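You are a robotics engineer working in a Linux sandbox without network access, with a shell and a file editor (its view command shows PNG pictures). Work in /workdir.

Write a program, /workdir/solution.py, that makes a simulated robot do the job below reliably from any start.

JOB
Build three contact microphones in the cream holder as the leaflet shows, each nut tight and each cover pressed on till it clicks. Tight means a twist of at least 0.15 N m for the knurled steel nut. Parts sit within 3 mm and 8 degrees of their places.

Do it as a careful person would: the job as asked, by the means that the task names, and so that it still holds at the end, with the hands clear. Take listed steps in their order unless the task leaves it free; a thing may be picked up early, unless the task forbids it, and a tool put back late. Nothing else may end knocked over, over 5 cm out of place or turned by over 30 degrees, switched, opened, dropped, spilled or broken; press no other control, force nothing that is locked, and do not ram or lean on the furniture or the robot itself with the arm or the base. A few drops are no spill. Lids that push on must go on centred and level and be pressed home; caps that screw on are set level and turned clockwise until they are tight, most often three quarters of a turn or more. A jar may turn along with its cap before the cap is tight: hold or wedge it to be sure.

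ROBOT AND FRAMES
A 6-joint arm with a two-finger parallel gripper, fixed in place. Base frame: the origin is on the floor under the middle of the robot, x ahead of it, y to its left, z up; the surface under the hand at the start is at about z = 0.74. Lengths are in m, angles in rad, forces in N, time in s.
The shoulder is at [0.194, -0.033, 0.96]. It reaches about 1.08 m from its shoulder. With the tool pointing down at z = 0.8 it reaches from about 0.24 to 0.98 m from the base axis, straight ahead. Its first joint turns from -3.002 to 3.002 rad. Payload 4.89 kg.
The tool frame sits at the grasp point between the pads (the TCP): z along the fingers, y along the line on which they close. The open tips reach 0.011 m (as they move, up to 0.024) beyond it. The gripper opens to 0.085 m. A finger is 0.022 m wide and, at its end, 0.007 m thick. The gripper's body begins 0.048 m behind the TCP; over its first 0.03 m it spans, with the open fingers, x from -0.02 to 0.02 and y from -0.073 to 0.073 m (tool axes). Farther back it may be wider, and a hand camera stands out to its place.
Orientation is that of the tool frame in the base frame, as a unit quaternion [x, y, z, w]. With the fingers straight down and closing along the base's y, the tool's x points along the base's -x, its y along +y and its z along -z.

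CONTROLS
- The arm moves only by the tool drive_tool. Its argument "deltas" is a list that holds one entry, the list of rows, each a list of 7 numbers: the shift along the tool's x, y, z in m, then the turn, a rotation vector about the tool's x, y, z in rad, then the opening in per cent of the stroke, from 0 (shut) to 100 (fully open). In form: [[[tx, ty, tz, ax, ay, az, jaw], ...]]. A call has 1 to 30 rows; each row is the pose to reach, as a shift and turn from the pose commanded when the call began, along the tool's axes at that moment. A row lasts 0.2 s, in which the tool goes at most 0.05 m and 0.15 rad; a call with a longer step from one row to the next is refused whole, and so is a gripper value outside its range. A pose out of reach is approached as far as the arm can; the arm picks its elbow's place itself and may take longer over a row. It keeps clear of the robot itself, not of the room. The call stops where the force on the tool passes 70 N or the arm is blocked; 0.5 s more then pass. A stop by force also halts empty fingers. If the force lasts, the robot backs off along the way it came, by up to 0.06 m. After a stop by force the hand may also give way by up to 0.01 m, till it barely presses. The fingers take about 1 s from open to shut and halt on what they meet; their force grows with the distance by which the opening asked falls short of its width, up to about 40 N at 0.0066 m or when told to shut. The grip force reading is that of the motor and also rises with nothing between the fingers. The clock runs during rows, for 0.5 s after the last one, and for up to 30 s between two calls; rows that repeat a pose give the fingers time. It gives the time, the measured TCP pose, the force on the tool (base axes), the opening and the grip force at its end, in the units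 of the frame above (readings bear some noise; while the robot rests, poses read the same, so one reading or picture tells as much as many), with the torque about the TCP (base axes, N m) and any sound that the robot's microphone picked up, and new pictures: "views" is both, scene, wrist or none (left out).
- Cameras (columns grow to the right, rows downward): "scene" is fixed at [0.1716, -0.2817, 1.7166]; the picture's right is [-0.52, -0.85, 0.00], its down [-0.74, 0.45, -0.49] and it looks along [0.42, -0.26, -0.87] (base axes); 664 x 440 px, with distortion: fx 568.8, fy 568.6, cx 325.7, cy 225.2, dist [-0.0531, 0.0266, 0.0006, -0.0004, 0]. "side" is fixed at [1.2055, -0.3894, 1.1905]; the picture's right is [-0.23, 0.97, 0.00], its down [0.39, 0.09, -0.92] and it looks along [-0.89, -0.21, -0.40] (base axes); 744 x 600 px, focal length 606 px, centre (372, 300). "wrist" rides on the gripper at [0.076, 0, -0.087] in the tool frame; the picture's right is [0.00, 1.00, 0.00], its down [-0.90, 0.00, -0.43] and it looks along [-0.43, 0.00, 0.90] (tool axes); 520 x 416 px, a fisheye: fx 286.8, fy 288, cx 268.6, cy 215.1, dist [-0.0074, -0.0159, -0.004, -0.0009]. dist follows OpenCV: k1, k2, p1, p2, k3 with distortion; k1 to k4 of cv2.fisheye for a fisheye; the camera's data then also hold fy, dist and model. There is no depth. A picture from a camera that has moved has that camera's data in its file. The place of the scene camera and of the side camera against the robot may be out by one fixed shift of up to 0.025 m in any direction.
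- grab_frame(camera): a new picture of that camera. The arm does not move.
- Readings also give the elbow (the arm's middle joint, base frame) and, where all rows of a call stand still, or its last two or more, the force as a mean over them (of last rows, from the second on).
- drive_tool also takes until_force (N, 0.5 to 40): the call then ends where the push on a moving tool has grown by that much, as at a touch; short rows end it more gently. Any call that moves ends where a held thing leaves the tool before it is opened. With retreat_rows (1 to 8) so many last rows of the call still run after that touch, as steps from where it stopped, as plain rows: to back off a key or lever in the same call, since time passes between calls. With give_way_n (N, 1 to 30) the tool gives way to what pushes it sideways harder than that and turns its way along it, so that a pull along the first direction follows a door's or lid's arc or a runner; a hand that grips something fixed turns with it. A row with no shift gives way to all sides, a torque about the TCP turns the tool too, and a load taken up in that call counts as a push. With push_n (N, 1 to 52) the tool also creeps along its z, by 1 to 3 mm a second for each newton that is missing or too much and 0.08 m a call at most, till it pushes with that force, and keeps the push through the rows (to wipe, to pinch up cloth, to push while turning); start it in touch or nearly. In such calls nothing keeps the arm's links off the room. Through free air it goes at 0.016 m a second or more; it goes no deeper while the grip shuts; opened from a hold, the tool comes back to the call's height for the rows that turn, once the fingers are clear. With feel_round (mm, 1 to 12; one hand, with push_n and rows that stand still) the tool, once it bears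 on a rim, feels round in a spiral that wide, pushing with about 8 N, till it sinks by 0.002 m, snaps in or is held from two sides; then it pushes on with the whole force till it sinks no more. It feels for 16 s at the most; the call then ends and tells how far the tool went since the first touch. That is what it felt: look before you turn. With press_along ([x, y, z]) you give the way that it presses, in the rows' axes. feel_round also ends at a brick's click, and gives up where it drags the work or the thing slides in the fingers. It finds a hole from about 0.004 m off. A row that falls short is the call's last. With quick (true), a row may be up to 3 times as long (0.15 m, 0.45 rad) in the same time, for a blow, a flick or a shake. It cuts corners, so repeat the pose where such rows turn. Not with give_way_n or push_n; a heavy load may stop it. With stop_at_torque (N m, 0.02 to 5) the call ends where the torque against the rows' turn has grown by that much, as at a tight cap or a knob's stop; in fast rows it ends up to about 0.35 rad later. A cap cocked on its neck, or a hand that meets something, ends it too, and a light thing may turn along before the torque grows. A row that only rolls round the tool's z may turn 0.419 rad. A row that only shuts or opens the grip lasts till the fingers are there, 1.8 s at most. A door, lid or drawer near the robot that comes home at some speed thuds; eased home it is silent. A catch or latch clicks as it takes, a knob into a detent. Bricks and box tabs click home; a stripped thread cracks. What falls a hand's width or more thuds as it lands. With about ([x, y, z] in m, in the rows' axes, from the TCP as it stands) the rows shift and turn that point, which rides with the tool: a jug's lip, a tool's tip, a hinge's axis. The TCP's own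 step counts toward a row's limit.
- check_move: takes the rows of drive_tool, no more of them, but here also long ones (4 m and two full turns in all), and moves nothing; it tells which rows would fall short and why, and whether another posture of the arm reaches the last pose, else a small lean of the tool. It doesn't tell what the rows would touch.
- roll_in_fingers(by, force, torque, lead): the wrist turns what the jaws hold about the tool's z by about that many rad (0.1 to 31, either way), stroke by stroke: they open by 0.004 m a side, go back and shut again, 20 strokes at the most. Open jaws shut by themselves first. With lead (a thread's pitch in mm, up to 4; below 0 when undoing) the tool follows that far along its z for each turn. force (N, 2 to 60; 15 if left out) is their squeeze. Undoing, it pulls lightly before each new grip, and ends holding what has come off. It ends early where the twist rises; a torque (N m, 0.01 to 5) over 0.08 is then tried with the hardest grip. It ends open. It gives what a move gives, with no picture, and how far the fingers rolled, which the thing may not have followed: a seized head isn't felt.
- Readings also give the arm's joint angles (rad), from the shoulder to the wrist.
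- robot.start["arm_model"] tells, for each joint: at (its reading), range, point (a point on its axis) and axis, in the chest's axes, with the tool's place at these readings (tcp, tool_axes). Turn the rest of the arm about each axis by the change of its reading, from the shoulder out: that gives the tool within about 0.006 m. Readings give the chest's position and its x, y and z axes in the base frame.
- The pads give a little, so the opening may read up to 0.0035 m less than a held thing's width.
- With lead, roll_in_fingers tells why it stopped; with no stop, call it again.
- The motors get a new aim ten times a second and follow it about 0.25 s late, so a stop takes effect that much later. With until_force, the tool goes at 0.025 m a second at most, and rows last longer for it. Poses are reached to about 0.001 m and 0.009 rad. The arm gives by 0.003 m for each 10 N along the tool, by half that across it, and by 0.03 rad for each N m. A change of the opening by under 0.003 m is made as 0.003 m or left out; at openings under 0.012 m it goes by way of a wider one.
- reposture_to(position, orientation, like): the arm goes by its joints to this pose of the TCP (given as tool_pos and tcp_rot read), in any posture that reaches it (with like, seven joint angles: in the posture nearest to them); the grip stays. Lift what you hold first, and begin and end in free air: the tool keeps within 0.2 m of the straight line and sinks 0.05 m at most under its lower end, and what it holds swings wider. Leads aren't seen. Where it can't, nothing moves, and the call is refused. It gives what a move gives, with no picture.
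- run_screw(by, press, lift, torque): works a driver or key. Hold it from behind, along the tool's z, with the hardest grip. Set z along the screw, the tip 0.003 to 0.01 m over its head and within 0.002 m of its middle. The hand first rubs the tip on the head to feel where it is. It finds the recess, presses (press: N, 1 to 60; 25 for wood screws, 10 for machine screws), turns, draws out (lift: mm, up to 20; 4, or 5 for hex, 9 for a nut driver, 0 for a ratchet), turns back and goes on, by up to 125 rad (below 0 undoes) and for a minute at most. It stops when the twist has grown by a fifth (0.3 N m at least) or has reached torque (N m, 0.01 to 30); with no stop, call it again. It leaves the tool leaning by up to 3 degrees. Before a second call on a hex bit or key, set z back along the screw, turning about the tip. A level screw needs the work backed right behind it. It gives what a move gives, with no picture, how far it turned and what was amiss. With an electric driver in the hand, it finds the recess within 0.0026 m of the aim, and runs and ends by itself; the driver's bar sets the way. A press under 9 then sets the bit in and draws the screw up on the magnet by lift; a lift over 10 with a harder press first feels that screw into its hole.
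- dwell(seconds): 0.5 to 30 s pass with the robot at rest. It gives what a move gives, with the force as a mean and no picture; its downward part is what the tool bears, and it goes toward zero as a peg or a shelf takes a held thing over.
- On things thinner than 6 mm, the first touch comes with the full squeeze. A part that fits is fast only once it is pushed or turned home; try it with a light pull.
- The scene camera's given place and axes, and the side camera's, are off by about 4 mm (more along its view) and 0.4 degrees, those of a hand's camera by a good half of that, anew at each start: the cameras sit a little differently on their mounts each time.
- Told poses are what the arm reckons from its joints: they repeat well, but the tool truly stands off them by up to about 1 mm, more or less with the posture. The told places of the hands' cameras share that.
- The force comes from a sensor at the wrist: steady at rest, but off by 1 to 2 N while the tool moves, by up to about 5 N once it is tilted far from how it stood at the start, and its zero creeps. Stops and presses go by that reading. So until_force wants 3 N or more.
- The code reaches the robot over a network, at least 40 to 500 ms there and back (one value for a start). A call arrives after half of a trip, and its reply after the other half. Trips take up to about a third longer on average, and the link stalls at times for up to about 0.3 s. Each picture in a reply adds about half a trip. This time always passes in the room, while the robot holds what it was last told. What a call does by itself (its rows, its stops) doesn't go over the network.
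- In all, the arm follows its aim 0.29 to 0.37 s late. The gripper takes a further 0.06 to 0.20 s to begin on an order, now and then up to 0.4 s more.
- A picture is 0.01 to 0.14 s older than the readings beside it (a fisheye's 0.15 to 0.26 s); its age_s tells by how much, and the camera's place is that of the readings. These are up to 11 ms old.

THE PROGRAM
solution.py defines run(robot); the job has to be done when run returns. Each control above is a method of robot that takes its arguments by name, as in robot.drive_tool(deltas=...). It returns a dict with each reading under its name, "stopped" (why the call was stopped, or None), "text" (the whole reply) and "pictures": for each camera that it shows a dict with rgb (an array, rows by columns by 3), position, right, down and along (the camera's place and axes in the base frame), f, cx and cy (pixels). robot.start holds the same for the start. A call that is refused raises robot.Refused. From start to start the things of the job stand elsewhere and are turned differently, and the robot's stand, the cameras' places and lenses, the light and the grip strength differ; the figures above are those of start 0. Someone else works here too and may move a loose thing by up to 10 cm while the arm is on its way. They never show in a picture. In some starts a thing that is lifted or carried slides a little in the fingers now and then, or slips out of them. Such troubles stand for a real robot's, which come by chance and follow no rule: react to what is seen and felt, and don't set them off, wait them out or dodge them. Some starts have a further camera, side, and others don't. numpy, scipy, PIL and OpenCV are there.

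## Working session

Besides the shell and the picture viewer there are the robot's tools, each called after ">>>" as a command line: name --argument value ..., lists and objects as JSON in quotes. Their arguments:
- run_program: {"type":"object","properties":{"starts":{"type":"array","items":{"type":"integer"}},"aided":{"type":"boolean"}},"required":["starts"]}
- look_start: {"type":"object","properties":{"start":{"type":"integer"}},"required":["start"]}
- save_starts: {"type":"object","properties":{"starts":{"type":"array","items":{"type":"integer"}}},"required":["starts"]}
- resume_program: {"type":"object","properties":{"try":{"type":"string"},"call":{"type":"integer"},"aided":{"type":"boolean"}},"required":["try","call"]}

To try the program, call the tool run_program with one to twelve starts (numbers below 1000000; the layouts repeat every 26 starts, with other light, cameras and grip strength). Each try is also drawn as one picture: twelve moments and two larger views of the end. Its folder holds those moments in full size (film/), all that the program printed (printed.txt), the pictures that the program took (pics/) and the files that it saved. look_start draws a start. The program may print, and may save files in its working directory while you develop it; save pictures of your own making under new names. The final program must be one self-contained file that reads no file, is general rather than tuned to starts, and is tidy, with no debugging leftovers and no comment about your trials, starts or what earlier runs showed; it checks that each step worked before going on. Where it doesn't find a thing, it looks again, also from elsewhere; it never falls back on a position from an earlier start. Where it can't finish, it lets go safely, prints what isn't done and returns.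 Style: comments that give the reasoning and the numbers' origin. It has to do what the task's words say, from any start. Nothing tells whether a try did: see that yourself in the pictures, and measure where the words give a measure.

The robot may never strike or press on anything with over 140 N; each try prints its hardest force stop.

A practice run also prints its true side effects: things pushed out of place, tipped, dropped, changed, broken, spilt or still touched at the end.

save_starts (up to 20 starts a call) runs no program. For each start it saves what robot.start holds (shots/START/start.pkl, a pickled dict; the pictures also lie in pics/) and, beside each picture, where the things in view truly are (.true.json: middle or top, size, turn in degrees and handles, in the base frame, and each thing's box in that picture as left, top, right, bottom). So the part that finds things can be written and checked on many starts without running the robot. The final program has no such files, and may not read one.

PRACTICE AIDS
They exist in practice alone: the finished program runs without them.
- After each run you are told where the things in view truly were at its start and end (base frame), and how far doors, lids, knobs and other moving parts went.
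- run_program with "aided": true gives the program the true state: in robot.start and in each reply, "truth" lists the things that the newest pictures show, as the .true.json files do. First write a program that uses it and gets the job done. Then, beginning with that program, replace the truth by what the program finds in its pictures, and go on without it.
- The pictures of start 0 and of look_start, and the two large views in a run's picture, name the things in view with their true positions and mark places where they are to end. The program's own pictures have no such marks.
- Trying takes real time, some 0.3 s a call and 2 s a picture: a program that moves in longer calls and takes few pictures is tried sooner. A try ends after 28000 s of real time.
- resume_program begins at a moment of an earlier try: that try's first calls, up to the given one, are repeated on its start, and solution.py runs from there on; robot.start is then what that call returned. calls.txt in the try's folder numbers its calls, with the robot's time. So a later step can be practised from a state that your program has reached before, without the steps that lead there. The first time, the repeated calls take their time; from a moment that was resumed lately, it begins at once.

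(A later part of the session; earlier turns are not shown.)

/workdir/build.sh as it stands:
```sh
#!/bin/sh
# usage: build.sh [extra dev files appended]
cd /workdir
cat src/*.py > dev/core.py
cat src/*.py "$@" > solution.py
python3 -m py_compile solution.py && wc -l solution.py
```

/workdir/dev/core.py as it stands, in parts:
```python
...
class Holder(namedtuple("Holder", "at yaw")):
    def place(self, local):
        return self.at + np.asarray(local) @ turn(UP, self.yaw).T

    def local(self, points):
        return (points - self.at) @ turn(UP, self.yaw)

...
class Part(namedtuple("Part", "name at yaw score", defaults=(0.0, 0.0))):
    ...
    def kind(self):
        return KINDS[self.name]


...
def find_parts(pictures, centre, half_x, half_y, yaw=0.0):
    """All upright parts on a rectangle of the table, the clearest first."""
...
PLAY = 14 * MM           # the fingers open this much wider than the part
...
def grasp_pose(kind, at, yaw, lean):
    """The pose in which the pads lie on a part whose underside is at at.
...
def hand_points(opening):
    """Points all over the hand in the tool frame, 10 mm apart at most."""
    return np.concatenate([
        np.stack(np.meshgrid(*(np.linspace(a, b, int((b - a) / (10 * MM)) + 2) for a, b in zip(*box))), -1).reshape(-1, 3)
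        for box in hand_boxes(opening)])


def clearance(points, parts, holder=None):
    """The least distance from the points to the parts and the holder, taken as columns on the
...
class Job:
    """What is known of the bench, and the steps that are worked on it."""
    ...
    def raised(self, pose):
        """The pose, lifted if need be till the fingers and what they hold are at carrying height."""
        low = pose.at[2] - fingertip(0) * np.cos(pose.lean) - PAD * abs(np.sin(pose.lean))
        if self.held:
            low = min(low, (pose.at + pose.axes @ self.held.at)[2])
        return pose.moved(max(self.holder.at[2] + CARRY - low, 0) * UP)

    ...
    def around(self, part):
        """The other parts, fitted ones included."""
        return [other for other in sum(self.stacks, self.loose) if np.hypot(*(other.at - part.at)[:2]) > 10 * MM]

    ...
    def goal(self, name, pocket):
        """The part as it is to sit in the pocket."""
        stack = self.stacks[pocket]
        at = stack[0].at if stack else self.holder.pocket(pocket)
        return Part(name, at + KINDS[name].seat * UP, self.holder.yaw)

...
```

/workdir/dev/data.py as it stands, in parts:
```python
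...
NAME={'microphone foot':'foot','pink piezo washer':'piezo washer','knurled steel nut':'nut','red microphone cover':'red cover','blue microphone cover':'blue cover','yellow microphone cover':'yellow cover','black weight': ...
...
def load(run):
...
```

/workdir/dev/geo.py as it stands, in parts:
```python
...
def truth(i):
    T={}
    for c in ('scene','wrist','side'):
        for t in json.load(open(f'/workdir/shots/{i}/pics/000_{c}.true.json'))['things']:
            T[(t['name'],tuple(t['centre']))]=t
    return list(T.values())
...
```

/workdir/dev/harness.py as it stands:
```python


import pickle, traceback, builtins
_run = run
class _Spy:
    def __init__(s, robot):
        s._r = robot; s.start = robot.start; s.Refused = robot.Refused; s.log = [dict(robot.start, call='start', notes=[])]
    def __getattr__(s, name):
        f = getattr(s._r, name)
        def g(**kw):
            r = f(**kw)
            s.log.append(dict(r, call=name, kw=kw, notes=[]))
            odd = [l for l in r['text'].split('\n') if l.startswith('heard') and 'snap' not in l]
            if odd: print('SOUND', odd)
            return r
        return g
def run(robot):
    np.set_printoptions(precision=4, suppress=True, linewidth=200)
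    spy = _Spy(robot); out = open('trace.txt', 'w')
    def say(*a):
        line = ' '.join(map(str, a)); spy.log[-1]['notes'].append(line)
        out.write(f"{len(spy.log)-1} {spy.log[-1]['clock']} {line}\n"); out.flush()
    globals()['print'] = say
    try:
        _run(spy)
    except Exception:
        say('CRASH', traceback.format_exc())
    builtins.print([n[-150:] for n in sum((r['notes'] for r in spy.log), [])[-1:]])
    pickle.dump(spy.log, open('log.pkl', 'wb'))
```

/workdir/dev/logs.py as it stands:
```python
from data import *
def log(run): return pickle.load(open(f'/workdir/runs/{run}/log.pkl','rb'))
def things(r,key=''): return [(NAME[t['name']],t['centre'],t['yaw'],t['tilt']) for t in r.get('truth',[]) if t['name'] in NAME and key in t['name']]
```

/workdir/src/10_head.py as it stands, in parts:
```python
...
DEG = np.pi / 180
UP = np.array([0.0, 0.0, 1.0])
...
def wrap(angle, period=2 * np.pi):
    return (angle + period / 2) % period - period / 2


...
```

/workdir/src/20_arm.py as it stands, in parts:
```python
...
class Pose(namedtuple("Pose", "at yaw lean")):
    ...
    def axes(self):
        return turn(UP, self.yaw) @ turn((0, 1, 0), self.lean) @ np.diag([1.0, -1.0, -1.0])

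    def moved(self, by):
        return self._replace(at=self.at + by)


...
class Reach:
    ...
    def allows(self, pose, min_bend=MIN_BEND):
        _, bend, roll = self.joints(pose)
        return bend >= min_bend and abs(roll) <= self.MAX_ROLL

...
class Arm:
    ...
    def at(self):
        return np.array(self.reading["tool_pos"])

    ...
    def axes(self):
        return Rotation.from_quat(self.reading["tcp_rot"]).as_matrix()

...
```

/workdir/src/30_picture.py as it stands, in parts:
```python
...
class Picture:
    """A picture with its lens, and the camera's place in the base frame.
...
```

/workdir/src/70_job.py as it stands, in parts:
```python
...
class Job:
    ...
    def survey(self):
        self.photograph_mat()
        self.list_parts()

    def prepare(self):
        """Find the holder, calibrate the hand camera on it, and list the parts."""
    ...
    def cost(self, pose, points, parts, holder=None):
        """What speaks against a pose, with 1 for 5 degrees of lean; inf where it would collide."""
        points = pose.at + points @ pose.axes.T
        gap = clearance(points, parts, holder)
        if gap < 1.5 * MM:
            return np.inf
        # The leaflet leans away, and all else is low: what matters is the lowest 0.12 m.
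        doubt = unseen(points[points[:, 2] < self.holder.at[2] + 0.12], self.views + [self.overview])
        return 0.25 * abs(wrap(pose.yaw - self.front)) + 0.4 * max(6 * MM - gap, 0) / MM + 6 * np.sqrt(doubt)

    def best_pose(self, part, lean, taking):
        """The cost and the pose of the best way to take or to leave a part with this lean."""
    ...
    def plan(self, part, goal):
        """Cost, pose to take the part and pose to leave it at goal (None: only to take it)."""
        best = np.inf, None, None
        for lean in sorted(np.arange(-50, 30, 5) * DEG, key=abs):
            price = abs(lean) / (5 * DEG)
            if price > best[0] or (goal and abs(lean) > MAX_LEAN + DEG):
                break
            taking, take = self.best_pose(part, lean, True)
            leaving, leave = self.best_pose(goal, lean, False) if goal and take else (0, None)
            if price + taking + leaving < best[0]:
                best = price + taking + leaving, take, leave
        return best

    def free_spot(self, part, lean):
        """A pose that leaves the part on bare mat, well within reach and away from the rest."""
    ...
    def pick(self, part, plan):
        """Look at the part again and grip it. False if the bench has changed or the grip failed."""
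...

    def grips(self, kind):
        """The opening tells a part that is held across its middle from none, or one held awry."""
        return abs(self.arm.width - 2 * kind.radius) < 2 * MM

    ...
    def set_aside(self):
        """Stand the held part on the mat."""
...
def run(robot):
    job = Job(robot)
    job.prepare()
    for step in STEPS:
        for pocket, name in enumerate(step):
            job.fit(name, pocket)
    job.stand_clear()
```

View /workdir/start0/pics/000_scene.png

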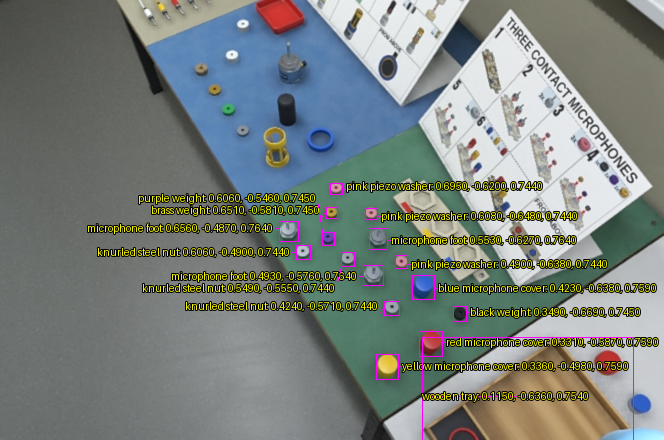

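```bash
cd /workdir && cat > dev/l3.py <<'E'
from logs import *
import geo
class Fake:
    def __init__(s,start): s.start=start
h,pics,T,s0=load('/workdir/runs/009_start3')
j=Job(Fake(s0)); j.holder=h; j.views=[p for t,p in pics if t.startswith('survey')]
j.overview=Picture(s0['pictures']['scene'])
j.loose=find_parts(j.views,h.place((0,.11,0)),.36,.28)
print(h)
for p in j.loose: print(p.name,h.local(p.at).round(3))
p=[p for p in j.loose if p.name=='black weight'][0]
j.loose=[q for q in j.loose if q.name not in('foot','piezo washer')]
for k in range(3):
    j.stacks[k].append(j.goal('foot',k)); j.stacks[k].append(j.goal('piezo washer',k))
pts=hand_points(2*p.kind.radius+PLAY)
for lean in range(-60,55,5):
    row=[]
    for yaw in range(-180,180,15):
        pose=grasp_pose(p.kind,p.at,yaw*DEG,lean*DEG)
        ok=j.reach.allows(pose); ok2=j.reach.allows(j.raised(pose).moved(p.kind.hold*UP))
        P=pose.at+pts@pose.axes.T
        row.append('   .' if not ok else f"{'' if ok2 else '*'}{clearance(P,j.around(p),h)*1e3:.0f}".rjust(4))
    print(f'{lean:4d}',''.join(row))
print('    ',''.join(f'{y:4d}' for y in range(-180,180,15)))
# radii of all parts
for n in range(26):
    T=[t for t in geo.truth(n) if t['name'] in NAME]
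    r=sorted([(round(float(np.hypot(t['centre'][0]-.06,t['centre'][1])),3),NAME[t['name']]) for t in T])[::-1]
    print(n,len(T),r[:4])
E
./py dev/l3.py
```

```text
Holder(at=array([ 0.5078, -0.8004,  0.7396]), yaw=np.float64(-0.0006169820141304517))
nut [-0.185  0.078  0.   ]
piezo washer [0.188 0.164 0.   ]
piezo washer [-0.091  0.214  0.   ]
nut [-0.213  0.253  0.   ]
purple weight [0.086 0.274 0.   ]
brass weight [0.123 0.075 0.   ]
nut [-0.002  0.153  0.   ]
piezo washer [-0.131  0.092  0.   ]
red cover [0.023 0.224 0.   ]
yellow cover [-0.044  0.262  0.   ]
black weight [ 0.101 -0.065  0.   ]
foot [-0.081  0.093  0.   ]
blue cover [-0.126  0.163  0.   ]
foot [0.018 0.098 0.   ]
foot [0.085 0.159 0.   ]
 -60    .   .   .   .   .   .  -8   .   . -10 -11 -13   .   .   .   .   .   .   .   .   .   .   .   .
 -55    .   .   .   .   .   .  -6   .   .  -6 -10 -11   .   .   .   .   .   .   .   .   .   .   .   .
 -50    .   .   .   .   .   .  -3   .   .  -5  -6  -9   .   .   .   .   .   .   .   .   .   .   .   .
 -45    .   .   .   .   .   .  -3   .   .  -3  -6  -8   .   .   .   .   .   .   .   .   .   .   .   .
 -40    .   .   .   .   .   .  -0   .   .  -1  -4   .   .   .   .   .   .   .   .   .   .   .   .   .
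 -35    .   .   .   .   .   .   .   .   .   0  -1   .   .   .   .   .   .   .   .   .   .   .   .   .
 -30    .   .   .   .   .   .   .   .   .   1   .   .   .   .   .   .   .   .   .   .   .   .   .   .
 -25    .   .   .   .   .   .   .   .   .   .   .   .   .   .   .   .   .   .   .   .   .   .   .   .
 -20    .   .   .   .   .   .   .   .   .   .   .   .   .   .   .   .   .   .   .   .   .   .   .   .
 -15    .   .   .   .   .   .   .   .   .   .   .   .   .   .   .   .   .   .   .   .   .   .   .   .
 -10    .   .   .   .   .   .   .   .   .   .   .   .   .   .   .   .   .   .   .   .   .   .   .   .
  -5    .   .   .   .   .   .   .   .   .   .   .   .   .   .   .   .   .   .   .   .   .   .   .   .
   0    .   .   .   .   .   .   .   .   .   .   .   .   .   .   .   .   .   .   .   .   .   .   .   .
   5    .   .   .   .   .   .   .   .   .   .   .   .   .   .   .   .   .   .   .   .   .   .   .   .
  10    .   .   .   .   .   .   .   .   .   .   .   .   .   .   .   .   .   .   .   .   .   .   .   .
  15    .   .   .   .   .   .   .   .   .   .   .   .   .   .   .   .   .   .   .   .   .   .   .   .
  20    .   .   .   .   .   .   .   .   .   .   .   .   .   .   .   .   .   .   .   .   .   .   .   .
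  25    .   .   .   .   .   .   .   .   .   .   .   .   .   .   .   .   .   .   .   .   .   .   .   .
  30    .   .   .   .   .   .   .   .   .   .   .   .   .   .   .   .   .   .   .  *4   4  -3   .   .
  35    .   .   .   .   .   .   .   .   .   .   .   .   .   .   .   .   .   .   .  -1  -2  -4  -5   .
  40    .   .   .   .   .   .   .   .   .   .   .   .   .   .   .   .   .   .  -0  -3  -3  -6  -6   .
  45    .   .   .   .   .   .   .   .   .   .   .   .   .   .   .   .   .   .  -6  -4  -5 -12 -12 -12
  50    .   .   .   .   .   .   .   .   .   .   .   .   .   .   .   .   .   . -10  -3 -10 -24 -24 -24
     -180-165-150-135-120-105 -90 -75 -60 -45 -30 -15   0  15  30  45  60  75  90 105 120 135 150 165
0 15 [(0.887, 'piezo washer'), (0.849, 'piezo washer'), (0.829, 'brass weight'), (0.798, 'foot')]
1 15 [(0.955, 'foot'), (0.878, 'nut'), (0.84, 'piezo washer'), (0.794, 'piezo washer')]
2 15 [(0.881, 'purple weight'), (0.834, 'red cover'), (0.821, 'foot'), (0.765, 'foot')]
3 15 [(1.026, 'black weight'), (0.924, 'brass weight'), (0.9, 'piezo washer'), (0.843, 'foot')]
4 15 [(0.843, 'foot'), (0.828, 'brass weight'), (0.765, 'foot'), (0.757, 'piezo washer')]
5 15 [(0.876, 'black weight'), (0.864, 'piezo washer'), (0.784, 'foot'), (0.766, 'foot')]
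6 15 [(0.899, 'nut'), (0.871, 'piezo washer'), (0.803, 'foot'), (0.754, 'foot')]
7 15 [(0.976, 'foot'), (0.886, 'foot'), (0.866, 'foot'), (0.842, 'purple weight')]
8 15 [(0.898, 'piezo washer'), (0.855, 'foot'), (0.788, 'nut'), (0.763, 'nut')]
9 15 [(0.877, 'foot'), (0.845, 'foot'), (0.837, 'nut'), (0.811, 'piezo washer')]
10 15 [(1.053, 'foot'), (0.913, 'foot'), (0.907, 'purple weight'), (0.9, 'nut')]
11 15 [(0.926, 'piezo washer'), (0.871, 'foot'), (0.835, 'foot'), (0.795, 'foot')]
12 15 [(0.827, 'foot'), (0.742, 'nut'), (0.685, 'purple weight'), (0.684, 'piezo washer')]
13 15 [(0.961, 'foot'), (0.89, 'piezo washer'), (0.826, 'piezo washer'), (0.807, 'foot')]
14 15 [(0.885, 'foot'), (0.759, 'nut'), (0.75, 'piezo washer'), (0.73, 'red cover')]
15 15 [(0.772, 'piezo washer'), (0.75, 'piezo washer'), (0.747, 'red cover'), (0.739, 'purple weight')]
16 15 [(0.872, 'foot'), (0.854, 'foot'), (0.833, 'black weight'), (0.826, 'brass weight')]
17 15 [(1.009, 'foot'), (0.948, 'piezo washer'), (0.904, 'purple weight'), (0.884, 'foot')]
18 15 [(0.918, 'foot'), (0.824, 'nut'), (0.803, 'purple weight'), (0.754, 'foot')]
19 15 [(0.879, 'foot'), (0.857, 'nut'), (0.778, 'foot'), (0.766, 'black weight')]
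20 15 [(0.849, 'foot'), (0.791, 'foot'), (0.776, 'purple weight'), (0.771, 'brass weight')]
21 15 [(0.931, 'foot'), (0.899, 'black weight'), (0.874, 'piezo washer'), (0.817, 'foot')]
22 15 [(0.985, 'purple weight'), (0.943, 'foot'), (0.896, 'black weight'), (0.841, 'foot')]
23 15 [(0.768, 'foot'), (0.746, 'piezo washer'), (0.725, 'piezo washer'), (0.725, 'nut')]
24 15 [(0.94, 'piezo washer'), (0.896, 'piezo washer'), (0.839, 'foot'), (0.823, 'nut')]
25 15 [(0.939, 'foot'), (0.881, 'nut'), (0.814, 'foot'), (0.794, 'purple weight')]
```

```bash
cd /workdir && python3 - <<'E'
import re
p='src/70_job.py'; s=open(p).read()
s=s.replace("for lean in sorted(np.arange(-50, 30, 5) * DEG, key=abs):","for lean in sorted(np.arange(-50, 40, 5) * DEG, key=abs):")
s=s.replace('''    def grips(self, kind):''','''    def fetch_far_parts(self):
        """Parts that are only reached with a steep lean are stood nearer before the building
        begins: later the studs may be in the way of the leaning hand."""
        for part in list(self.loose):
            if not any(self.best_pose(part, lean * DEG, True)[1] for lean in (0, -10, 10, -20, 20)):
                _, take, _ = self.plan(part, None)
                print("fetch", part.name, take and (take.at.round(3), round(take.yaw / DEG), round(take.lean / DEG))) #dbg
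                try:
                    if take and self.pick(part, take):
                        self.set_aside()
                except Slipped:
                    self.held = None
                    self.survey()

    def grips(self, kind):''')
s=s.replace("    job.prepare()\n","    job.prepare()\n    job.fetch_far_parts()\n")
s=s.replace("        return 0.25 * abs(wrap(pose.yaw - self.front))","        return 0.5 * abs(wrap(pose.yaw - self.front))")
open(p,'w').write(s)
E
cat >> dev/l3.py <<'E'
j.stacks=[[],[],[]]; j.loose=find_parts(j.views,h.place((0,.11,0)),.36,.28)
p=[p for p in j.loose if p.name=='black weight'][0]
c,t,_=j.plan(p,None); print(c,t.yaw/DEG,t.lean/DEG); print(j.free_spot(p,t.lean))
for q in j.loose: print(q.name,[bool(j.best_pose(q, lean * DEG, True)[1]) for lean in (0, -10, 10, -20, 20)])
E
./py dev/l3.py | tail -17; ./build.sh dev/harness.py
```

```text
8.094699441049693 104.96464953455484 35.0
(Part(name='black weight', at=array([ 0.6729, -0.5655,  0.7396]), yaw=np.float64(-0.0006169820141304517), score=0.0), Pose(at=array([ 0.6655, -0.5636,  0.7671]), yaw=np.float64(2.8791762837765136), lean=np.float64(0.6108652381980153)))
nut [True, True, True, True, True]
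piezo washer [True, True, True, True, True]
piezo washer [True, True, True, True, True]
nut [True, True, True, True, True]
purple weight [True, True, True, True, True]
brass weight [False, True, True, True, True]
nut [True, True, True, True, True]
piezo washer [True, True, True, True, True]
red cover [True, True, True, True, True]
yellow cover [True, True, True, True, True]
black weight [False, False, False, False, False]
foot [True, True, True, True, True]
blue cover [True, True, True, True, True]
foot [True, True, True, True, True]
foot [True, True, True, True, True]
1208 solution.py
```

>>> run_program --starts '[3,10,14,15,16,17,18,19,20,21,22,7]' --aided true

```text
start 3: the program ran to its end; ended at 1067 s after 442 calls; force stops 0; side effects: none; picture: runs/012_start3/film.png
truly, at the start (base frame, m): microphone foot middle [0.526, -0.703, 0.764], turned -2.0 degrees; pink piezo washer middle [0.696, -0.637, 0.744], turned -10.0 degrees; brass weight middle [0.631, -0.726, 0.745], turned -9.0 degrees; microphone foot middle [0.592, -0.641, 0.764], turned 108.0 degrees; pink piezo washer middle [0.376, -0.709, 0.744], turned -179.0 degrees; purple weight middle [0.594, -0.527, 0.745], turned -93.0 degrees; microphone foot middle [0.426, -0.708, 0.764], turned -90.0 degrees; pink piezo washer middle [0.416, -0.587, 0.744], turned 86.0 degrees; black weight middle [0.609, -0.867, 0.745], turned 149.0 degrees; knurled steel nut middle [0.294, -0.548, 0.744], turned 47.0 degrees; red microphone cover middle [0.53, -0.577, 0.759], turned -138.0 degrees; knurled steel nut middle [0.323, -0.723, 0.744], turned 63.0 degrees; yellow microphone cover middle [0.463, -0.539, 0.759], turned -90.0 degrees; knurled steel nut middle [0.506, -0.647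, 0.744], turned 34.0 degrees; blue microphone cover middle [0.382, -0.638, 0.759], turned -96.0 degrees; wooden tray middle [0.115, -0.686, 0.754], turned 180.0 degrees
truly, at the end (base frame, m): microphone foot middle [0.508, -0.801, 0.774], turned -2.0 degrees; pink piezo washer middle [0.436, -0.801, 0.776], turned -13.0 degrees; brass weight middle [0.579, -0.801, 0.785], turned 19.0 degrees; microphone foot middle [0.436, -0.801, 0.774], turned 118.0 degrees; pink piezo washer middle [0.508, -0.801, 0.776], turned 179.0 degrees; purple weight middle [0.508, -0.801, 0.785], turned 87.0 degrees; microphone foot middle [0.58, -0.801, 0.774], turned -122.0 degrees; pink piezo washer middle [0.58, -0.801, 0.776], turned -50.0 degrees; black weight middle [0.436, -0.801, 0.785], turned 81.0 degrees; knurled steel nut middle [0.58, -0.801, 0.794], turned 133.0 degrees; red microphone cover middle [0.58, -0.801, 0.785], turned 160.0 degrees; knurled steel nut middle [0.508, -0.801, 0.794], turned 147.0 degrees; yellow microphone cover middle [0.508, -0.801, 0.785], turned 90.0 degrees; knurled steel nut middle [0.436, -0.801, 0.794], turned 16.0 degrees; blue microphone cover middle [0.436, -0.801, 0.785], turned -111.0 degrees; yellow guard cage middle [0.825, -0.606, 0.779], turned -180.0 degrees
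[' check 0.89 [0.33 0.35 0.  ] 0.0']

start 10: the program ran to its end; ended at 1265 s after 522 calls; force stops 0; side effects: none; picture: runs/012_start10/film.png
truly, at the start (base frame, m): microphone foot middle [0.737, -0.612, 0.764], turned -58.0 degrees; pink piezo washer middle [0.573, -0.638, 0.744], turned 30.0 degrees; brass weight middle [0.388, -0.724, 0.745], turned 44.0 degrees; microphone foot middle [0.341, -0.667, 0.764], turned 8.0 degrees; pink piezo washer middle [0.406, -0.653, 0.744], turned -151.0 degrees; purple weight middle [0.66, -0.68, 0.745], turned -174.0 degrees; microphone foot middle [0.726, -0.815, 0.764], turned 37.0 degrees; pink piezo washer middle [0.339, -0.838, 0.744], turned 28.0 degrees; black weight middle [0.579, -0.539, 0.745], turned -64.0 degrees; knurled steel nut middle [0.598, -0.722, 0.744], turned -171.0 degrees; red microphone cover middle [0.297, -0.536, 0.759], turned -169.0 degrees; knurled steel nut middle [0.476, -0.681, 0.744], turned -50.0 degrees; yellow microphone cover middle [0.395, -0.579, 0.759], turned 17.0 degrees; knurled steel nut middle [0.547, -0.7, 0.744], turned -20.0 degrees; blue microphone cover middle [0.508, -0.557, 0.759], turned -137.0 degrees
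truly, at the end (base frame, m): microphone foot middle [0.58, -0.801, 0.774], turned -122.0 degrees; pink piezo washer middle [0.435, -0.801, 0.776], turned 27.0 degrees; brass weight middle [0.579, -0.801, 0.785], turned 66.0 degrees; microphone foot middle [0.508, -0.801, 0.774], turned 58.0 degrees; pink piezo washer middle [0.508, -0.801, 0.776], turned -166.0 degrees; purple weight middle [0.508, -0.801, 0.785], turned -177.0 degrees; microphone foot middle [0.436, -0.801, 0.774], turned 178.0 degrees; pink piezo washer middle [0.579, -0.801, 0.776], turned 42.0 degrees; black weight middle [0.435, -0.801, 0.785], turned -154.0 degrees; knurled steel nut middle [0.58, -0.801, 0.794], turned -165.0 degrees; red microphone cover middle [0.58, -0.801, 0.785], turned -64.0 degrees; knurled steel nut middle [0.436, -0.801, 0.794], turned -62.0 degrees; yellow microphone cover middle [0.508, -0.801, 0.785], turned 92.0 degrees; knurled steel nut middle [0.508, -0.801, 0.794], turned -24.0 degrees; blue microphone cover middle [0.436, -0.801, 0.785], turned -152.0 degrees; yellow guard cage middle [0.825, -0.606, 0.779], turned -180.0 degrees
[' check 0.96 [-0.29  0.44  0.  ] 0.0']

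start 14: the program ran to its end; ended at 884 s after 343 calls; force stops 0; side effects: none; picture: runs/012_start14/film.png
truly, at the start (base frame, m): microphone foot middle [0.623, -0.683, 0.764], turned 122.0 degrees; pink piezo washer middle [0.403, -0.516, 0.744], turned -7.0 degrees; brass weight middle [0.307, -0.461, 0.745], turned -111.0 degrees; microphone foot middle [0.475, -0.445, 0.764], turned -95.0 degrees; pink piezo washer middle [0.378, -0.447, 0.744], turned 51.0 degrees; purple weight middle [0.373, -0.572, 0.745], turned 88.0 degrees; microphone foot middle [0.455, -0.577, 0.764], turned 51.0 degrees; pink piezo washer middle [0.519, -0.593, 0.744], turned 129.0 degrees; black weight middle [0.225, -0.583, 0.745], turned -149.0 degrees; knurled steel nut middle [0.516, -0.51, 0.744], turned -55.0 degrees; red microphone cover middle [0.223, -0.712, 0.759], turned 2.0 degrees; knurled steel nut middle [0.374, -0.616, 0.744], turned -97.0 degrees; yellow microphone cover middle [0.308, -0.594, 0.759], turned 140.0 degrees; knurled steel nut middle [0.602, -0.532, 0.744], turned -152.0 degrees; blue microphone cover middle [0.215, -0.528, 0.759], turned -89.0 degrees; wooden tray middle [0.015, -0.586, 0.754], turned 180.0 degrees
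truly, at the end (base frame, m): microphone foot middle [0.336, -0.701, 0.774], turned 118.0 degrees; pink piezo washer middle [0.408, -0.701, 0.776], turned -10.0 degrees; brass weight middle [0.48, -0.701, 0.785], turned -83.0 degrees; microphone foot middle [0.479, -0.701, 0.774], turned -121.0 degrees; pink piezo washer middle [0.48, -0.701, 0.776], turned -169.0 degrees; purple weight middle [0.408, -0.701, 0.785], turned 131.0 degrees; microphone foot middle [0.408, -0.701, 0.774], turned 58.0 degrees; pink piezo washer middle [0.336, -0.701, 0.776], turned 127.0 degrees; black weight middle [0.336, -0.701, 0.785], turned -151.0 degrees; knurled steel nut middle [0.408, -0.701, 0.794], turned -106.0 degrees; red microphone cover middle [0.479, -0.701, 0.785], turned 107.0 degrees; knurled steel nut middle [0.479, -0.701, 0.794], turned -101.0 degrees; yellow microphone cover middle [0.408, -0.701, 0.785], turned 156.0 degrees; knurled steel nut middle [0.336, -0.701, 0.794], turned -172.0 degrees; blue microphone cover middle [0.336, -0.701, 0.785], turned 166.0 degrees; yellow guard cage middle [0.725, -0.506, 0.779], turned 180.0 degrees
[' check 0.81 [0.42 0.39 0.  ] 0.0']

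start 15: the program ran to its end; ended at 860 s after 334 calls; force stops 0; side effects: none; picture: runs/012_start15/film.png
truly, at the start (base frame, m): microphone foot middle [0.357, -0.606, 0.764], turned 150.0 degrees; pink piezo washer middle [0.591, -0.529, 0.744], turned 52.0 degrees; brass weight middle [0.212, -0.523, 0.745], turned -91.0 degrees; microphone foot middle [0.53, -0.538, 0.764], turned -153.0 degrees; pink piezo washer middle [0.273, -0.596, 0.744], turned 54.0 degrees; purple weight middle [0.236, -0.718, 0.745], turned -1.0 degrees; microphone foot middle [0.438, -0.571, 0.764], turned 70.0 degrees; pink piezo washer middle [0.542, -0.603, 0.744], turned 154.0 degrees; black weight middle [0.214, -0.677, 0.745], turned 26.0 degrees; knurled steel nut middle [0.364, -0.514, 0.744], turned -39.0 degrees; red microphone cover middle [0.437, -0.645, 0.759], turned 86.0 degrees; knurled steel nut middle [0.206, -0.466, 0.744], turned -112.0 degrees; yellow microphone cover middle [0.265, -0.467, 0.759], turned -101.0 degrees; knurled steel nut middle [0.29, -0.647, 0.744], turned -108.0 degrees; blue microphone cover middle [0.308, -0.542, 0.759], turned 82.0 degrees; wooden tray middle [0.015, -0.636, 0.754], turned 180.0 degrees
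truly, at the end (base frame, m): microphone foot middle [0.335, -0.751, 0.774], turned 179.0 degrees; pink piezo washer middle [0.479, -0.752, 0.776], turned -18.0 degrees; brass weight middle [0.479, -0.752, 0.785], turned -3.0 degrees; microphone foot middle [0.479, -0.751, 0.774], turned 120.0 degrees; pink piezo washer middle [0.407, -0.751, 0.776], turned 52.0 degrees; purple weight middle [0.407, -0.751, 0.785], turned -4.0 degrees; microphone foot middle [0.407, -0.751, 0.774], turned 58.0 degrees; pink piezo washer middle [0.335, -0.751, 0.776], turned 153.0 degrees; black weight middle [0.335, -0.751, 0.785], turned 113.0 degrees; knurled steel nut middle [0.407, -0.751, 0.794], turned -18.0 degrees; red microphone cover middle [0.479, -0.751, 0.785], turned 105.0 degrees; knurled steel nut middle [0.479, -0.751, 0.794], turned -52.0 degrees; yellow microphone cover middle [0.407, -0.751, 0.785], turned -101.0 degrees; knurled steel nut middle [0.335, -0.751, 0.794], turned -127.0 degrees; blue microphone cover middle [0.335, -0.751, 0.785], turned 127.0 degrees; microphone leaflet middle [0.412, -0.897, 0.873], turned 180.0 degrees
[' check 0.93 [ 0.04 -0.08  0.  ] 0.0']

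start 16: the program ran to its end; ended at 1003 s after 414 calls; force stops 0; side effects: cm cover3 is still touched; picture: runs/012_start16/film.png
truly, at the start (base frame, m): microphone foot middle [0.594, -0.667, 0.764], turned -1.0 degrees; pink piezo washer middle [0.375, -0.531, 0.744], turned 128.0 degrees; brass weight middle [0.312, -0.787, 0.745], turned -174.0 degrees; microphone foot middle [0.518, -0.59, 0.764], turned -99.0 degrees; pink piezo washer middle [0.537, -0.643, 0.744], turned -24.0 degrees; purple weight middle [0.445, -0.518, 0.745], turned 113.0 degrees; microphone foot middle [0.654, -0.638, 0.764], turned -81.0 degrees; pink piezo washer middle [0.409, -0.696, 0.744], turned -33.0 degrees; black weight middle [0.474, -0.723, 0.745], turned 28.0 degrees; knurled steel nut middle [0.264, -0.791, 0.744], turned 83.0 degrees; red microphone cover middle [0.259, -0.651, 0.759], turned -21.0 degrees; knurled steel nut middle [0.429, -0.579, 0.744], turned -86.0 degrees; yellow microphone cover middle [0.354, -0.586, 0.759], turned 151.0 degrees; knurled steel nut middle [0.68, -0.538, 0.744], turned -68.0 degrees; blue microphone cover middle [0.315, -0.725, 0.759], turned -125.0 degrees
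truly, at the end (base frame, m): microphone foot middle [0.53, -0.801, 0.774], turned -3.0 degrees; pink piezo washer middle [0.529, -0.801, 0.776], turned -56.0 degrees; brass weight middle [0.53, -0.801, 0.785], turned 94.0 degrees; microphone foot middle [0.458, -0.801, 0.774], turned -63.0 degrees; pink piezo washer middle [0.385, -0.801, 0.776], turned -41.0 degrees; purple weight middle [0.457, -0.801, 0.785], turned 80.0 degrees; microphone foot middle [0.385, -0.801, 0.774], turned -62.0 degrees; pink piezo washer middle [0.457, -0.801, 0.776], turned -36.0 degrees; black weight middle [0.385, -0.801, 0.785], turned 26.0 degrees; knurled steel nut middle [0.53, -0.801, 0.794], turned 167.0 degrees; red microphone cover middle [0.259, -0.651, 0.759], turned -21.0 degrees; knurled steel nut middle [0.385, -0.801, 0.794], turned -151.0 degrees; yellow microphone cover middle [0.354, -0.586, 0.759], turned 151.0 degrees; knurled steel nut middle [0.458, -0.801, 0.794], turned -106.0 degrees; blue microphone cover middle [0.385, -0.802, 0.786], turned -116.0 degrees; microphone leaflet middle [0.5, -0.981, 0.873], turned 171.0 degrees
['ess()\n    ~~~~~~~~~~^^\n  File "solution.py", line 1096, in press\n    raise Trouble("a cover did not click")\n<run_path>.Trouble: a cover did not click\n']

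start 17: the program ran to its end; ended at 952 s after 379 calls; force stops 0; side effects: none; picture: runs/012_start17/film.png
truly, at the start (base frame, m): microphone foot middle [0.628, -0.677, 0.764], turned 123.0 degrees; pink piezo washer middle [0.472, -0.655, 0.744], turned -110.0 degrees; brass weight middle [0.643, -0.521, 0.745], turned -16.0 degrees; microphone foot middle [0.382, -0.565, 0.764], turned -160.0 degrees; pink piezo washer middle [0.459, -0.515, 0.744], turned -55.0 degrees; purple weight middle [0.697, -0.642, 0.745], turned 23.0 degrees; microphone foot middle [0.711, -0.771, 0.764], turned 148.0 degrees; pink piezo washer middle [0.681, -0.716, 0.744], turned 101.0 degrees; black weight middle [0.733, -0.517, 0.745], turned 153.0 degrees; knurled steel nut middle [0.519, -0.603, 0.744], turned 122.0 degrees; red microphone cover middle [0.345, -0.492, 0.759], turned 31.0 degrees; knurled steel nut middle [0.684, -0.597, 0.744], turned 174.0 degrees; yellow microphone cover middle [0.357, -0.639, 0.759], turned -157.0 degrees; knurled steel nut middle [0.57, -0.57, 0.744], turned -168.0 degrees; blue microphone cover middle [0.337, -0.714, 0.759], turned -157.0 degrees; wooden tray middle [0.115, -0.636, 0.754], turned 180.0 degrees
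truly, at the end (base frame, m): microphone foot middle [0.508, -0.751, 0.774], turned 58.0 degrees; pink piezo washer middle [0.435, -0.751, 0.776], turned -128.0 degrees; brass weight middle [0.579, -0.751, 0.785], turned -151.0 degrees; microphone foot middle [0.435, -0.751, 0.774], turned -122.0 degrees; pink piezo washer middle [0.508, -0.751, 0.776], turned -58.0 degrees; purple weight middle [0.508, -0.751, 0.785], turned 20.0 degrees; microphone foot middle [0.58, -0.751, 0.774], turned -2.0 degrees; pink piezo washer middle [0.579, -0.751, 0.776], turned 114.0 degrees; black weight middle [0.435, -0.75, 0.785], turned 120.0 degrees; knurled steel nut middle [0.435, -0.751, 0.794], turned 116.0 degrees; red microphone cover middle [0.58, -0.751, 0.785], turned 46.0 degrees; knurled steel nut middle [0.508, -0.751, 0.794], turned 167.0 degrees; yellow microphone cover middle [0.508, -0.751, 0.785], turned -97.0 degrees; knurled steel nut middle [0.58, -0.751, 0.794], turned -113.0 degrees; blue microphone cover middle [0.435, -0.751, 0.785], turned -98.0 degrees; yellow guard cage middle [0.825, -0.556, 0.779], turned -180.0 degrees
[' check 0.77 [-0.05  0.49  0.  ] 0.0']

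start 18: the program ran to its end; ended at 569 s after 213 calls; force stops 0; side effects: cm nut2 is still touched; picture: runs/012_start18/film.png
truly, at the start (base frame, m): microphone foot middle [0.321, -0.58, 0.764], turned 45.0 degrees; pink piezo washer middle [0.598, -0.494, 0.744], turned 135.0 degrees; brass weight middle [0.538, -0.49, 0.745], turned 157.0 degrees; microphone foot middle [0.562, -0.562, 0.764], turned 159.0 degrees; pink piezo washer middle [0.493, -0.516, 0.744], turned 13.0 degrees; purple weight middle [0.659, -0.535, 0.745], turned 50.0 degrees; microphone foot middle [0.672, -0.684, 0.764], turned -153.0 degrees; pink piezo washer middle [0.424, -0.591, 0.744], turned -4.0 degrees; black weight middle [0.331, -0.526, 0.745], turned 163.0 degrees; knurled steel nut middle [0.24, -0.64, 0.744], turned -53.0 degrees; red microphone cover middle [0.304, -0.662, 0.759], turned -102.0 degrees; knurled steel nut middle [0.587, -0.633, 0.744], turned 90.0 degrees; yellow microphone cover middle [0.265, -0.486, 0.759], turned -119.0 degrees; knurled steel nut middle [0.481, -0.604, 0.744], turned -152.0 degrees; blue microphone cover middle [0.426, -0.499, 0.759], turned -102.0 degrees
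truly, at the end (base frame, m): microphone foot middle [0.458, -0.701, 0.774], turned 60.0 degrees; pink piezo washer middle [0.529, -0.701, 0.776], turned 105.0 degrees; brass weight middle [0.529, -0.701, 0.785], turned 100.0 degrees; microphone foot middle [0.386, -0.701, 0.774], turned 179.0 degrees; pink piezo washer middle [0.385, -0.701, 0.776], turned 58.0 degrees; purple weight middle [0.458, -0.701, 0.785], turned 65.0 degrees; microphone foot middle [0.529, -0.701, 0.774], turned 180.0 degrees; pink piezo washer middle [0.458, -0.701, 0.776], turned -4.0 degrees; black weight middle [0.386, -0.701, 0.785], turned 10.0 degrees; knurled steel nut middle [0.24, -0.64, 0.744], turned -53.0 degrees; red microphone cover middle [0.304, -0.662, 0.759], turned -102.0 degrees; knurled steel nut middle [0.386, -0.701, 0.794], turned -24.0 degrees; yellow microphone cover middle [0.265, -0.486, 0.759], turned -119.0 degrees; knurled steel nut middle [0.481, -0.604, 0.744], turned -152.0 degrees; blue microphone cover middle [0.426, -0.499, 0.759], turned -102.0 degrees; microphone leaflet middle [0.485, -0.851, 0.873], turned 178.0 degrees
['ew\n    raise Trouble(f"the nut in the {POCKETS[pocket]} pocket did not come tight")\n<run_path>.Trouble: the nut in the blue pocket did not come tight\n']

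start 19: the program ran to its end; ended at 84 s after 24 calls; force stops 0; side effects: none; picture: runs/012_start19/film.png
truly, at the start (base frame, m): microphone foot middle [0.557, -0.598, 0.764], turned -113.0 degrees; pink piezo washer middle [0.495, -0.534, 0.744], turned -8.0 degrees; brass weight middle [0.266, -0.539, 0.745], turned 58.0 degrees; microphone foot middle [0.527, -0.745, 0.764], turned -36.0 degrees; pink piezo washer middle [0.32, -0.49, 0.744], turned 115.0 degrees; purple weight middle [0.214, -0.644, 0.745], turned 5.0 degrees; microphone foot middle [0.417, -0.507, 0.764], turned -177.0 degrees; pink piezo washer middle [0.464, -0.65, 0.744], turned 177.0 degrees; black weight middle [0.184, -0.756, 0.745], turned -49.0 degrees; knurled steel nut middle [0.189, -0.552, 0.744], turned 17.0 degrees; red microphone cover middle [0.427, -0.584, 0.759], turned 97.0 degrees; knurled steel nut middle [0.583, -0.679, 0.744], turned -28.0 degrees; yellow microphone cover middle [0.348, -0.626, 0.759], turned -132.0 degrees; knurled steel nut middle [0.403, -0.659, 0.744], turned -110.0 degrees; blue microphone cover middle [0.175, -0.702, 0.759], turned 63.0 degrees
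truly, at the end (base frame, m): microphone foot middle [0.285, -0.751, 0.774], turned 180.0 degrees; pink piezo washer middle [0.495, -0.534, 0.744], turned -8.0 degrees; brass weight middle [0.266, -0.539, 0.745], turned 58.0 degrees; microphone foot middle [0.527, -0.745, 0.764], turned -36.0 degrees; pink piezo washer middle [0.32, -0.49, 0.744], turned 115.0 degrees; purple weight middle [0.214, -0.644, 0.745], turned 5.0 degrees; microphone foot middle [0.417, -0.507, 0.764], turned -177.0 degrees; pink piezo washer middle [0.464, -0.65, 0.744], turned 177.0 degrees; black weight middle [0.184, -0.756, 0.745], turned -49.0 degrees; knurled steel nut middle [0.189, -0.552, 0.744], turned 17.0 degrees; red microphone cover middle [0.427, -0.584, 0.759], turned 97.0 degrees; knurled steel nut middle [0.583, -0.679, 0.744], turned -28.0 degrees; yellow microphone cover middle [0.348, -0.626, 0.759], turned -132.0 degrees; knurled steel nut middle [0.403, -0.659, 0.744], turned -110.0 degrees; blue microphone cover middle [0.175, -0.702, 0.759], turned 63.0 degrees; microphone leaflet middle [0.42, -0.961, 0.873], turned -178.0 degrees
[' in put\n    raise Trouble(f"the {goal.name} is not seen in the {POCKETS[pocket]} pocket")\n<run_path>.Trouble: the foot is not seen in the blue pocket\n']

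start 20: the program ran to its end; ended at 624 s after 250 calls; force stops 0; side effects: none; picture: runs/012_start20/film.png
truly, at the start (base frame, m): microphone foot middle [0.565, -0.488, 0.764], turned -171.0 degrees; pink piezo washer middle [0.421, -0.597, 0.744], turned -150.0 degrees; brass weight middle [0.4, -0.692, 0.745], turned -122.0 degrees; microphone foot middle [0.505, -0.723, 0.764], turned -76.0 degrees; pink piezo washer middle [0.18, -0.541, 0.744], turned -38.0 degrees; purple weight middle [0.504, -0.636, 0.745], turned -64.0 degrees; microphone foot middle [0.567, -0.607, 0.764], turned -122.0 degrees; pink piezo washer middle [0.199, -0.615, 0.744], turned 84.0 degrees; black weight middle [0.233, -0.538, 0.745], turned -53.0 degrees; knurled steel nut middle [0.334, -0.615, 0.744], turned -137.0 degrees; red microphone cover middle [0.353, -0.549, 0.759], turned -136.0 degrees; knurled steel nut middle [0.507, -0.482, 0.744], turned -116.0 degrees; yellow microphone cover middle [0.319, -0.48, 0.759], turned 149.0 degrees; knurled steel nut middle [0.407, -0.643, 0.744], turned 80.0 degrees; blue microphone cover middle [0.215, -0.674, 0.759], turned -50.0 degrees
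truly, at the end (base frame, m): microphone foot middle [0.357, -0.751, 0.774], turned 177.0 degrees; pink piezo washer middle [0.286, -0.751, 0.776], turned 179.0 degrees; brass weight middle [0.429, -0.752, 0.785], turned -112.0 degrees; microphone foot middle [0.429, -0.751, 0.774], turned 0.0 degrees; pink piezo washer middle [0.429, -0.752, 0.776], turned 67.0 degrees; purple weight middle [0.358, -0.751, 0.785], turned -62.0 degrees; microphone foot middle [0.285, -0.751, 0.774], turned 177.0 degrees; pink piezo washer middle [0.358, -0.751, 0.776], turned 120.0 degrees; black weight middle [0.286, -0.751, 0.785], turned -13.0 degrees; knurled steel nut middle [0.285, -0.751, 0.794], turned -171.0 degrees; red microphone cover middle [0.353, -0.549, 0.759], turned -136.0 degrees; knurled steel nut middle [0.357, -0.751, 0.794], turned -127.0 degrees; yellow microphone cover middle [0.319, -0.48, 0.759], turned 149.0 degrees; knurled steel nut middle [0.422, -0.642, 0.752], turned 112.0 degrees; blue microphone cover middle [0.215, -0.674, 0.759], turned -50.0 degrees; red contact microphone middle [-0.01, -0.831, 0.752], turned 180.0 degrees
['\n  File "solution.py", line 935, in take\n    raise Trouble(f"no {name} could be found and taken")\n<run_path>.Trouble: no nut could be found and taken\n']

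start 21: the program ran to its end; ended at 945 s after 377 calls; force stops 0; side effects: none; picture: runs/012_start21/film.png
truly, at the start (base frame, m): microphone foot middle [0.43, -0.663, 0.764], turned 91.0 degrees; pink piezo washer middle [0.342, -0.565, 0.744], turned -71.0 degrees; brass weight middle [0.371, -0.691, 0.745], turned -86.0 degrees; microphone foot middle [0.63, -0.585, 0.764], turned 20.0 degrees; pink piezo washer middle [0.699, -0.597, 0.744], turned -167.0 degrees; purple weight middle [0.294, -0.696, 0.745], turned 147.0 degrees; microphone foot middle [0.658, -0.713, 0.764], turned 111.0 degrees; pink piezo washer middle [0.261, -0.782, 0.744], turned 84.0 degrees; black weight middle [0.603, -0.716, 0.745], turned -101.0 degrees; knurled steel nut middle [0.656, -0.53, 0.744], turned -74.0 degrees; red microphone cover middle [0.251, -0.55, 0.759], turned 66.0 degrees; knurled steel nut middle [0.411, -0.573, 0.744], turned -177.0 degrees; yellow microphone cover middle [0.489, -0.62, 0.759], turned 140.0 degrees; knurled steel nut middle [0.546, -0.557, 0.744], turned -114.0 degrees; blue microphone cover middle [0.286, -0.635, 0.759], turned 162.0 degrees
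truly, at the end (base frame, m): microphone foot middle [0.385, -0.801, 0.774], turned 119.0 degrees; pink piezo washer middle [0.386, -0.802, 0.776], turned -26.0 degrees; brass weight middle [0.529, -0.801, 0.785], turned -104.0 degrees; microphone foot middle [0.529, -0.801, 0.774], turned -62.0 degrees; pink piezo washer middle [0.457, -0.801, 0.776], turned 129.0 degrees; purple weight middle [0.457, -0.801, 0.785], turned 175.0 degrees; microphone foot middle [0.458, -0.801, 0.774], turned 58.0 degrees; pink piezo washer middle [0.529, -0.801, 0.776], turned 172.0 degrees; black weight middle [0.386, -0.802, 0.785], turned -72.0 degrees; knurled steel nut middle [0.529, -0.801, 0.794], turned 117.0 degrees; red microphone cover middle [0.529, -0.801, 0.785], turned 171.0 degrees; knurled steel nut middle [0.385, -0.801, 0.794], turned -123.0 degrees; yellow microphone cover middle [0.458, -0.801, 0.785], turned 141.0 degrees; knurled steel nut middle [0.458, -0.801, 0.794], turned 89.0 degrees; blue microphone cover middle [0.385, -0.801, 0.785], turned -112.0 degrees; microphone leaflet middle [0.48, -0.967, 0.873], turned -173.0 degrees
[' check 0.83 [0.05 0.59 0.  ] 0.0']

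start 22: the program ran to its end; ended at 718 s after 297 calls; force stops 0; side effects: none; picture: runs/012_start22/film.png
truly, at the start (base frame, m): microphone foot middle [0.638, -0.611, 0.764], turned -161.0 degrees; pink piezo washer middle [0.401, -0.684, 0.744], turned -121.0 degrees; brass weight middle [0.25, -0.738, 0.745], turned -108.0 degrees; microphone foot middle [0.455, -0.688, 0.764], turned 161.0 degrees; pink piezo washer middle [0.518, -0.7, 0.744], turned 89.0 degrees; purple weight middle [0.633, -0.801, 0.745], turned -59.0 degrees; microphone foot middle [0.57, -0.793, 0.764], turned 52.0 degrees; pink piezo washer middle [0.209, -0.657, 0.744], turned 30.0 degrees; black weight middle [0.637, -0.686, 0.745], turned 151.0 degrees; knurled steel nut middle [0.332, -0.654, 0.744], turned -28.0 degrees; red microphone cover middle [0.235, -0.585, 0.759], turned -79.0 degrees; knurled steel nut middle [0.371, -0.554, 0.744], turned 11.0 degrees; yellow microphone cover middle [0.529, -0.566, 0.759], turned 24.0 degrees; knurled steel nut middle [0.242, -0.79, 0.744], turned 0.0 degrees; blue microphone cover middle [0.459, -0.626, 0.759], turned -57.0 degrees; blue putty tin middle [-0.04, -0.876, 0.751], turned 180.0 degrees
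truly, at the end (base frame, m): microphone foot middle [0.407, -0.801, 0.774], turned -122.0 degrees; pink piezo washer middle [0.408, -0.801, 0.776], turned -125.0 degrees; brass weight middle [0.48, -0.801, 0.785], turned -110.0 degrees; microphone foot middle [0.336, -0.801, 0.774], turned 178.0 degrees; pink piezo washer middle [0.336, -0.801, 0.776], turned 102.0 degrees; purple weight middle [0.408, -0.801, 0.785], turned -76.0 degrees; microphone foot middle [0.48, -0.801, 0.774], turned -1.0 degrees; pink piezo washer middle [0.48, -0.802, 0.776], turned 119.0 degrees; black weight middle [0.336, -0.801, 0.785], turned 104.0 degrees; knurled steel nut middle [0.336, -0.801, 0.794], turned -33.0 degrees; red microphone cover middle [0.48, -0.801, 0.785], turned -19.0 degrees; knurled steel nut middle [0.407, -0.801, 0.794], turned 61.0 degrees; yellow microphone cover middle [0.407, -0.801, 0.785], turned -36.0 degrees; knurled steel nut middle [0.48, -0.801, 0.794], turned 51.0 degrees; blue microphone cover middle [0.336, -0.801, 0.785], turned -57.0 degrees; microphone leaflet middle [0.453, -0.971, 0.873], turned 175.0 degrees
[' check 0.81 [0.15 0.43 0.  ] 0.0']

start 7: the program ran to its end; ended at 924 s after 346 calls; force stops 0; side effects: none; picture: runs/012_start7/film.png
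truly, at the start (base frame, m): microphone foot middle [0.698, -0.585, 0.764], turned 168.0 degrees; pink piezo washer middle [0.578, -0.642, 0.744], turned -99.0 degrees; brass weight middle [0.507, -0.679, 0.745], turned -179.0 degrees; microphone foot middle [0.582, -0.716, 0.764], turned -175.0 degrees; pink piezo washer middle [0.306, -0.597, 0.744], turned -66.0 degrees; purple weight middle [0.469, -0.736, 0.745], turned 114.0 degrees; microphone foot middle [0.694, -0.742, 0.764], turned -79.0 degrees; pink piezo washer middle [0.6, -0.583, 0.744], turned -70.0 degrees; black weight middle [0.69, -0.528, 0.745], turned -141.0 degrees; knurled steel nut middle [0.417, -0.706, 0.744], turned 131.0 degrees; red microphone cover middle [0.27, -0.758, 0.759], turned -146.0 degrees; knurled steel nut middle [0.432, -0.647, 0.744], turned -54.0 degrees; yellow microphone cover middle [0.338, -0.692, 0.759], turned 70.0 degrees; knurled steel nut middle [0.363, -0.56, 0.744], turned -35.0 degrees; blue microphone cover middle [0.441, -0.586, 0.759], turned -57.0 degrees
truly, at the end (base frame, m): microphone foot middle [0.458, -0.801, 0.774], turned 118.0 degrees; pink piezo washer middle [0.385, -0.801, 0.776], turned -115.0 degrees; brass weight middle [0.529, -0.801, 0.785], turned -166.0 degrees; microphone foot middle [0.385, -0.801, 0.774], turned 178.0 degrees; pink piezo washer middle [0.457, -0.801, 0.776], turned -22.0 degrees; purple weight middle [0.458, -0.801, 0.785], turned 110.0 degrees; microphone foot middle [0.529, -0.801, 0.774], turned -122.0 degrees; pink piezo washer middle [0.529, -0.801, 0.776], turned -116.0 degrees; black weight middle [0.385, -0.801, 0.785], turned -158.0 degrees; knurled steel nut middle [0.458, -0.801, 0.794], turned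 110.0 degrees; red microphone cover middle [0.529, -0.801, 0.785], turned -55.0 degrees; knurled steel nut middle [0.385, -0.801, 0.794], turned -60.0 degrees; yellow microphone cover middle [0.458, -0.801, 0.785], turned 68.0 degrees; knurled steel nut middle [0.529, -0.801, 0.794], turned 109.0 degrees; blue microphone cover middle [0.385, -0.801, 0.785], turned -11.0 degrees; yellow guard cage middle [0.775, -0.606, 0.779], turned -180.0 degrees
[' check 0.89 [ 0.19 -0.05  0.  ] 0.0']
```

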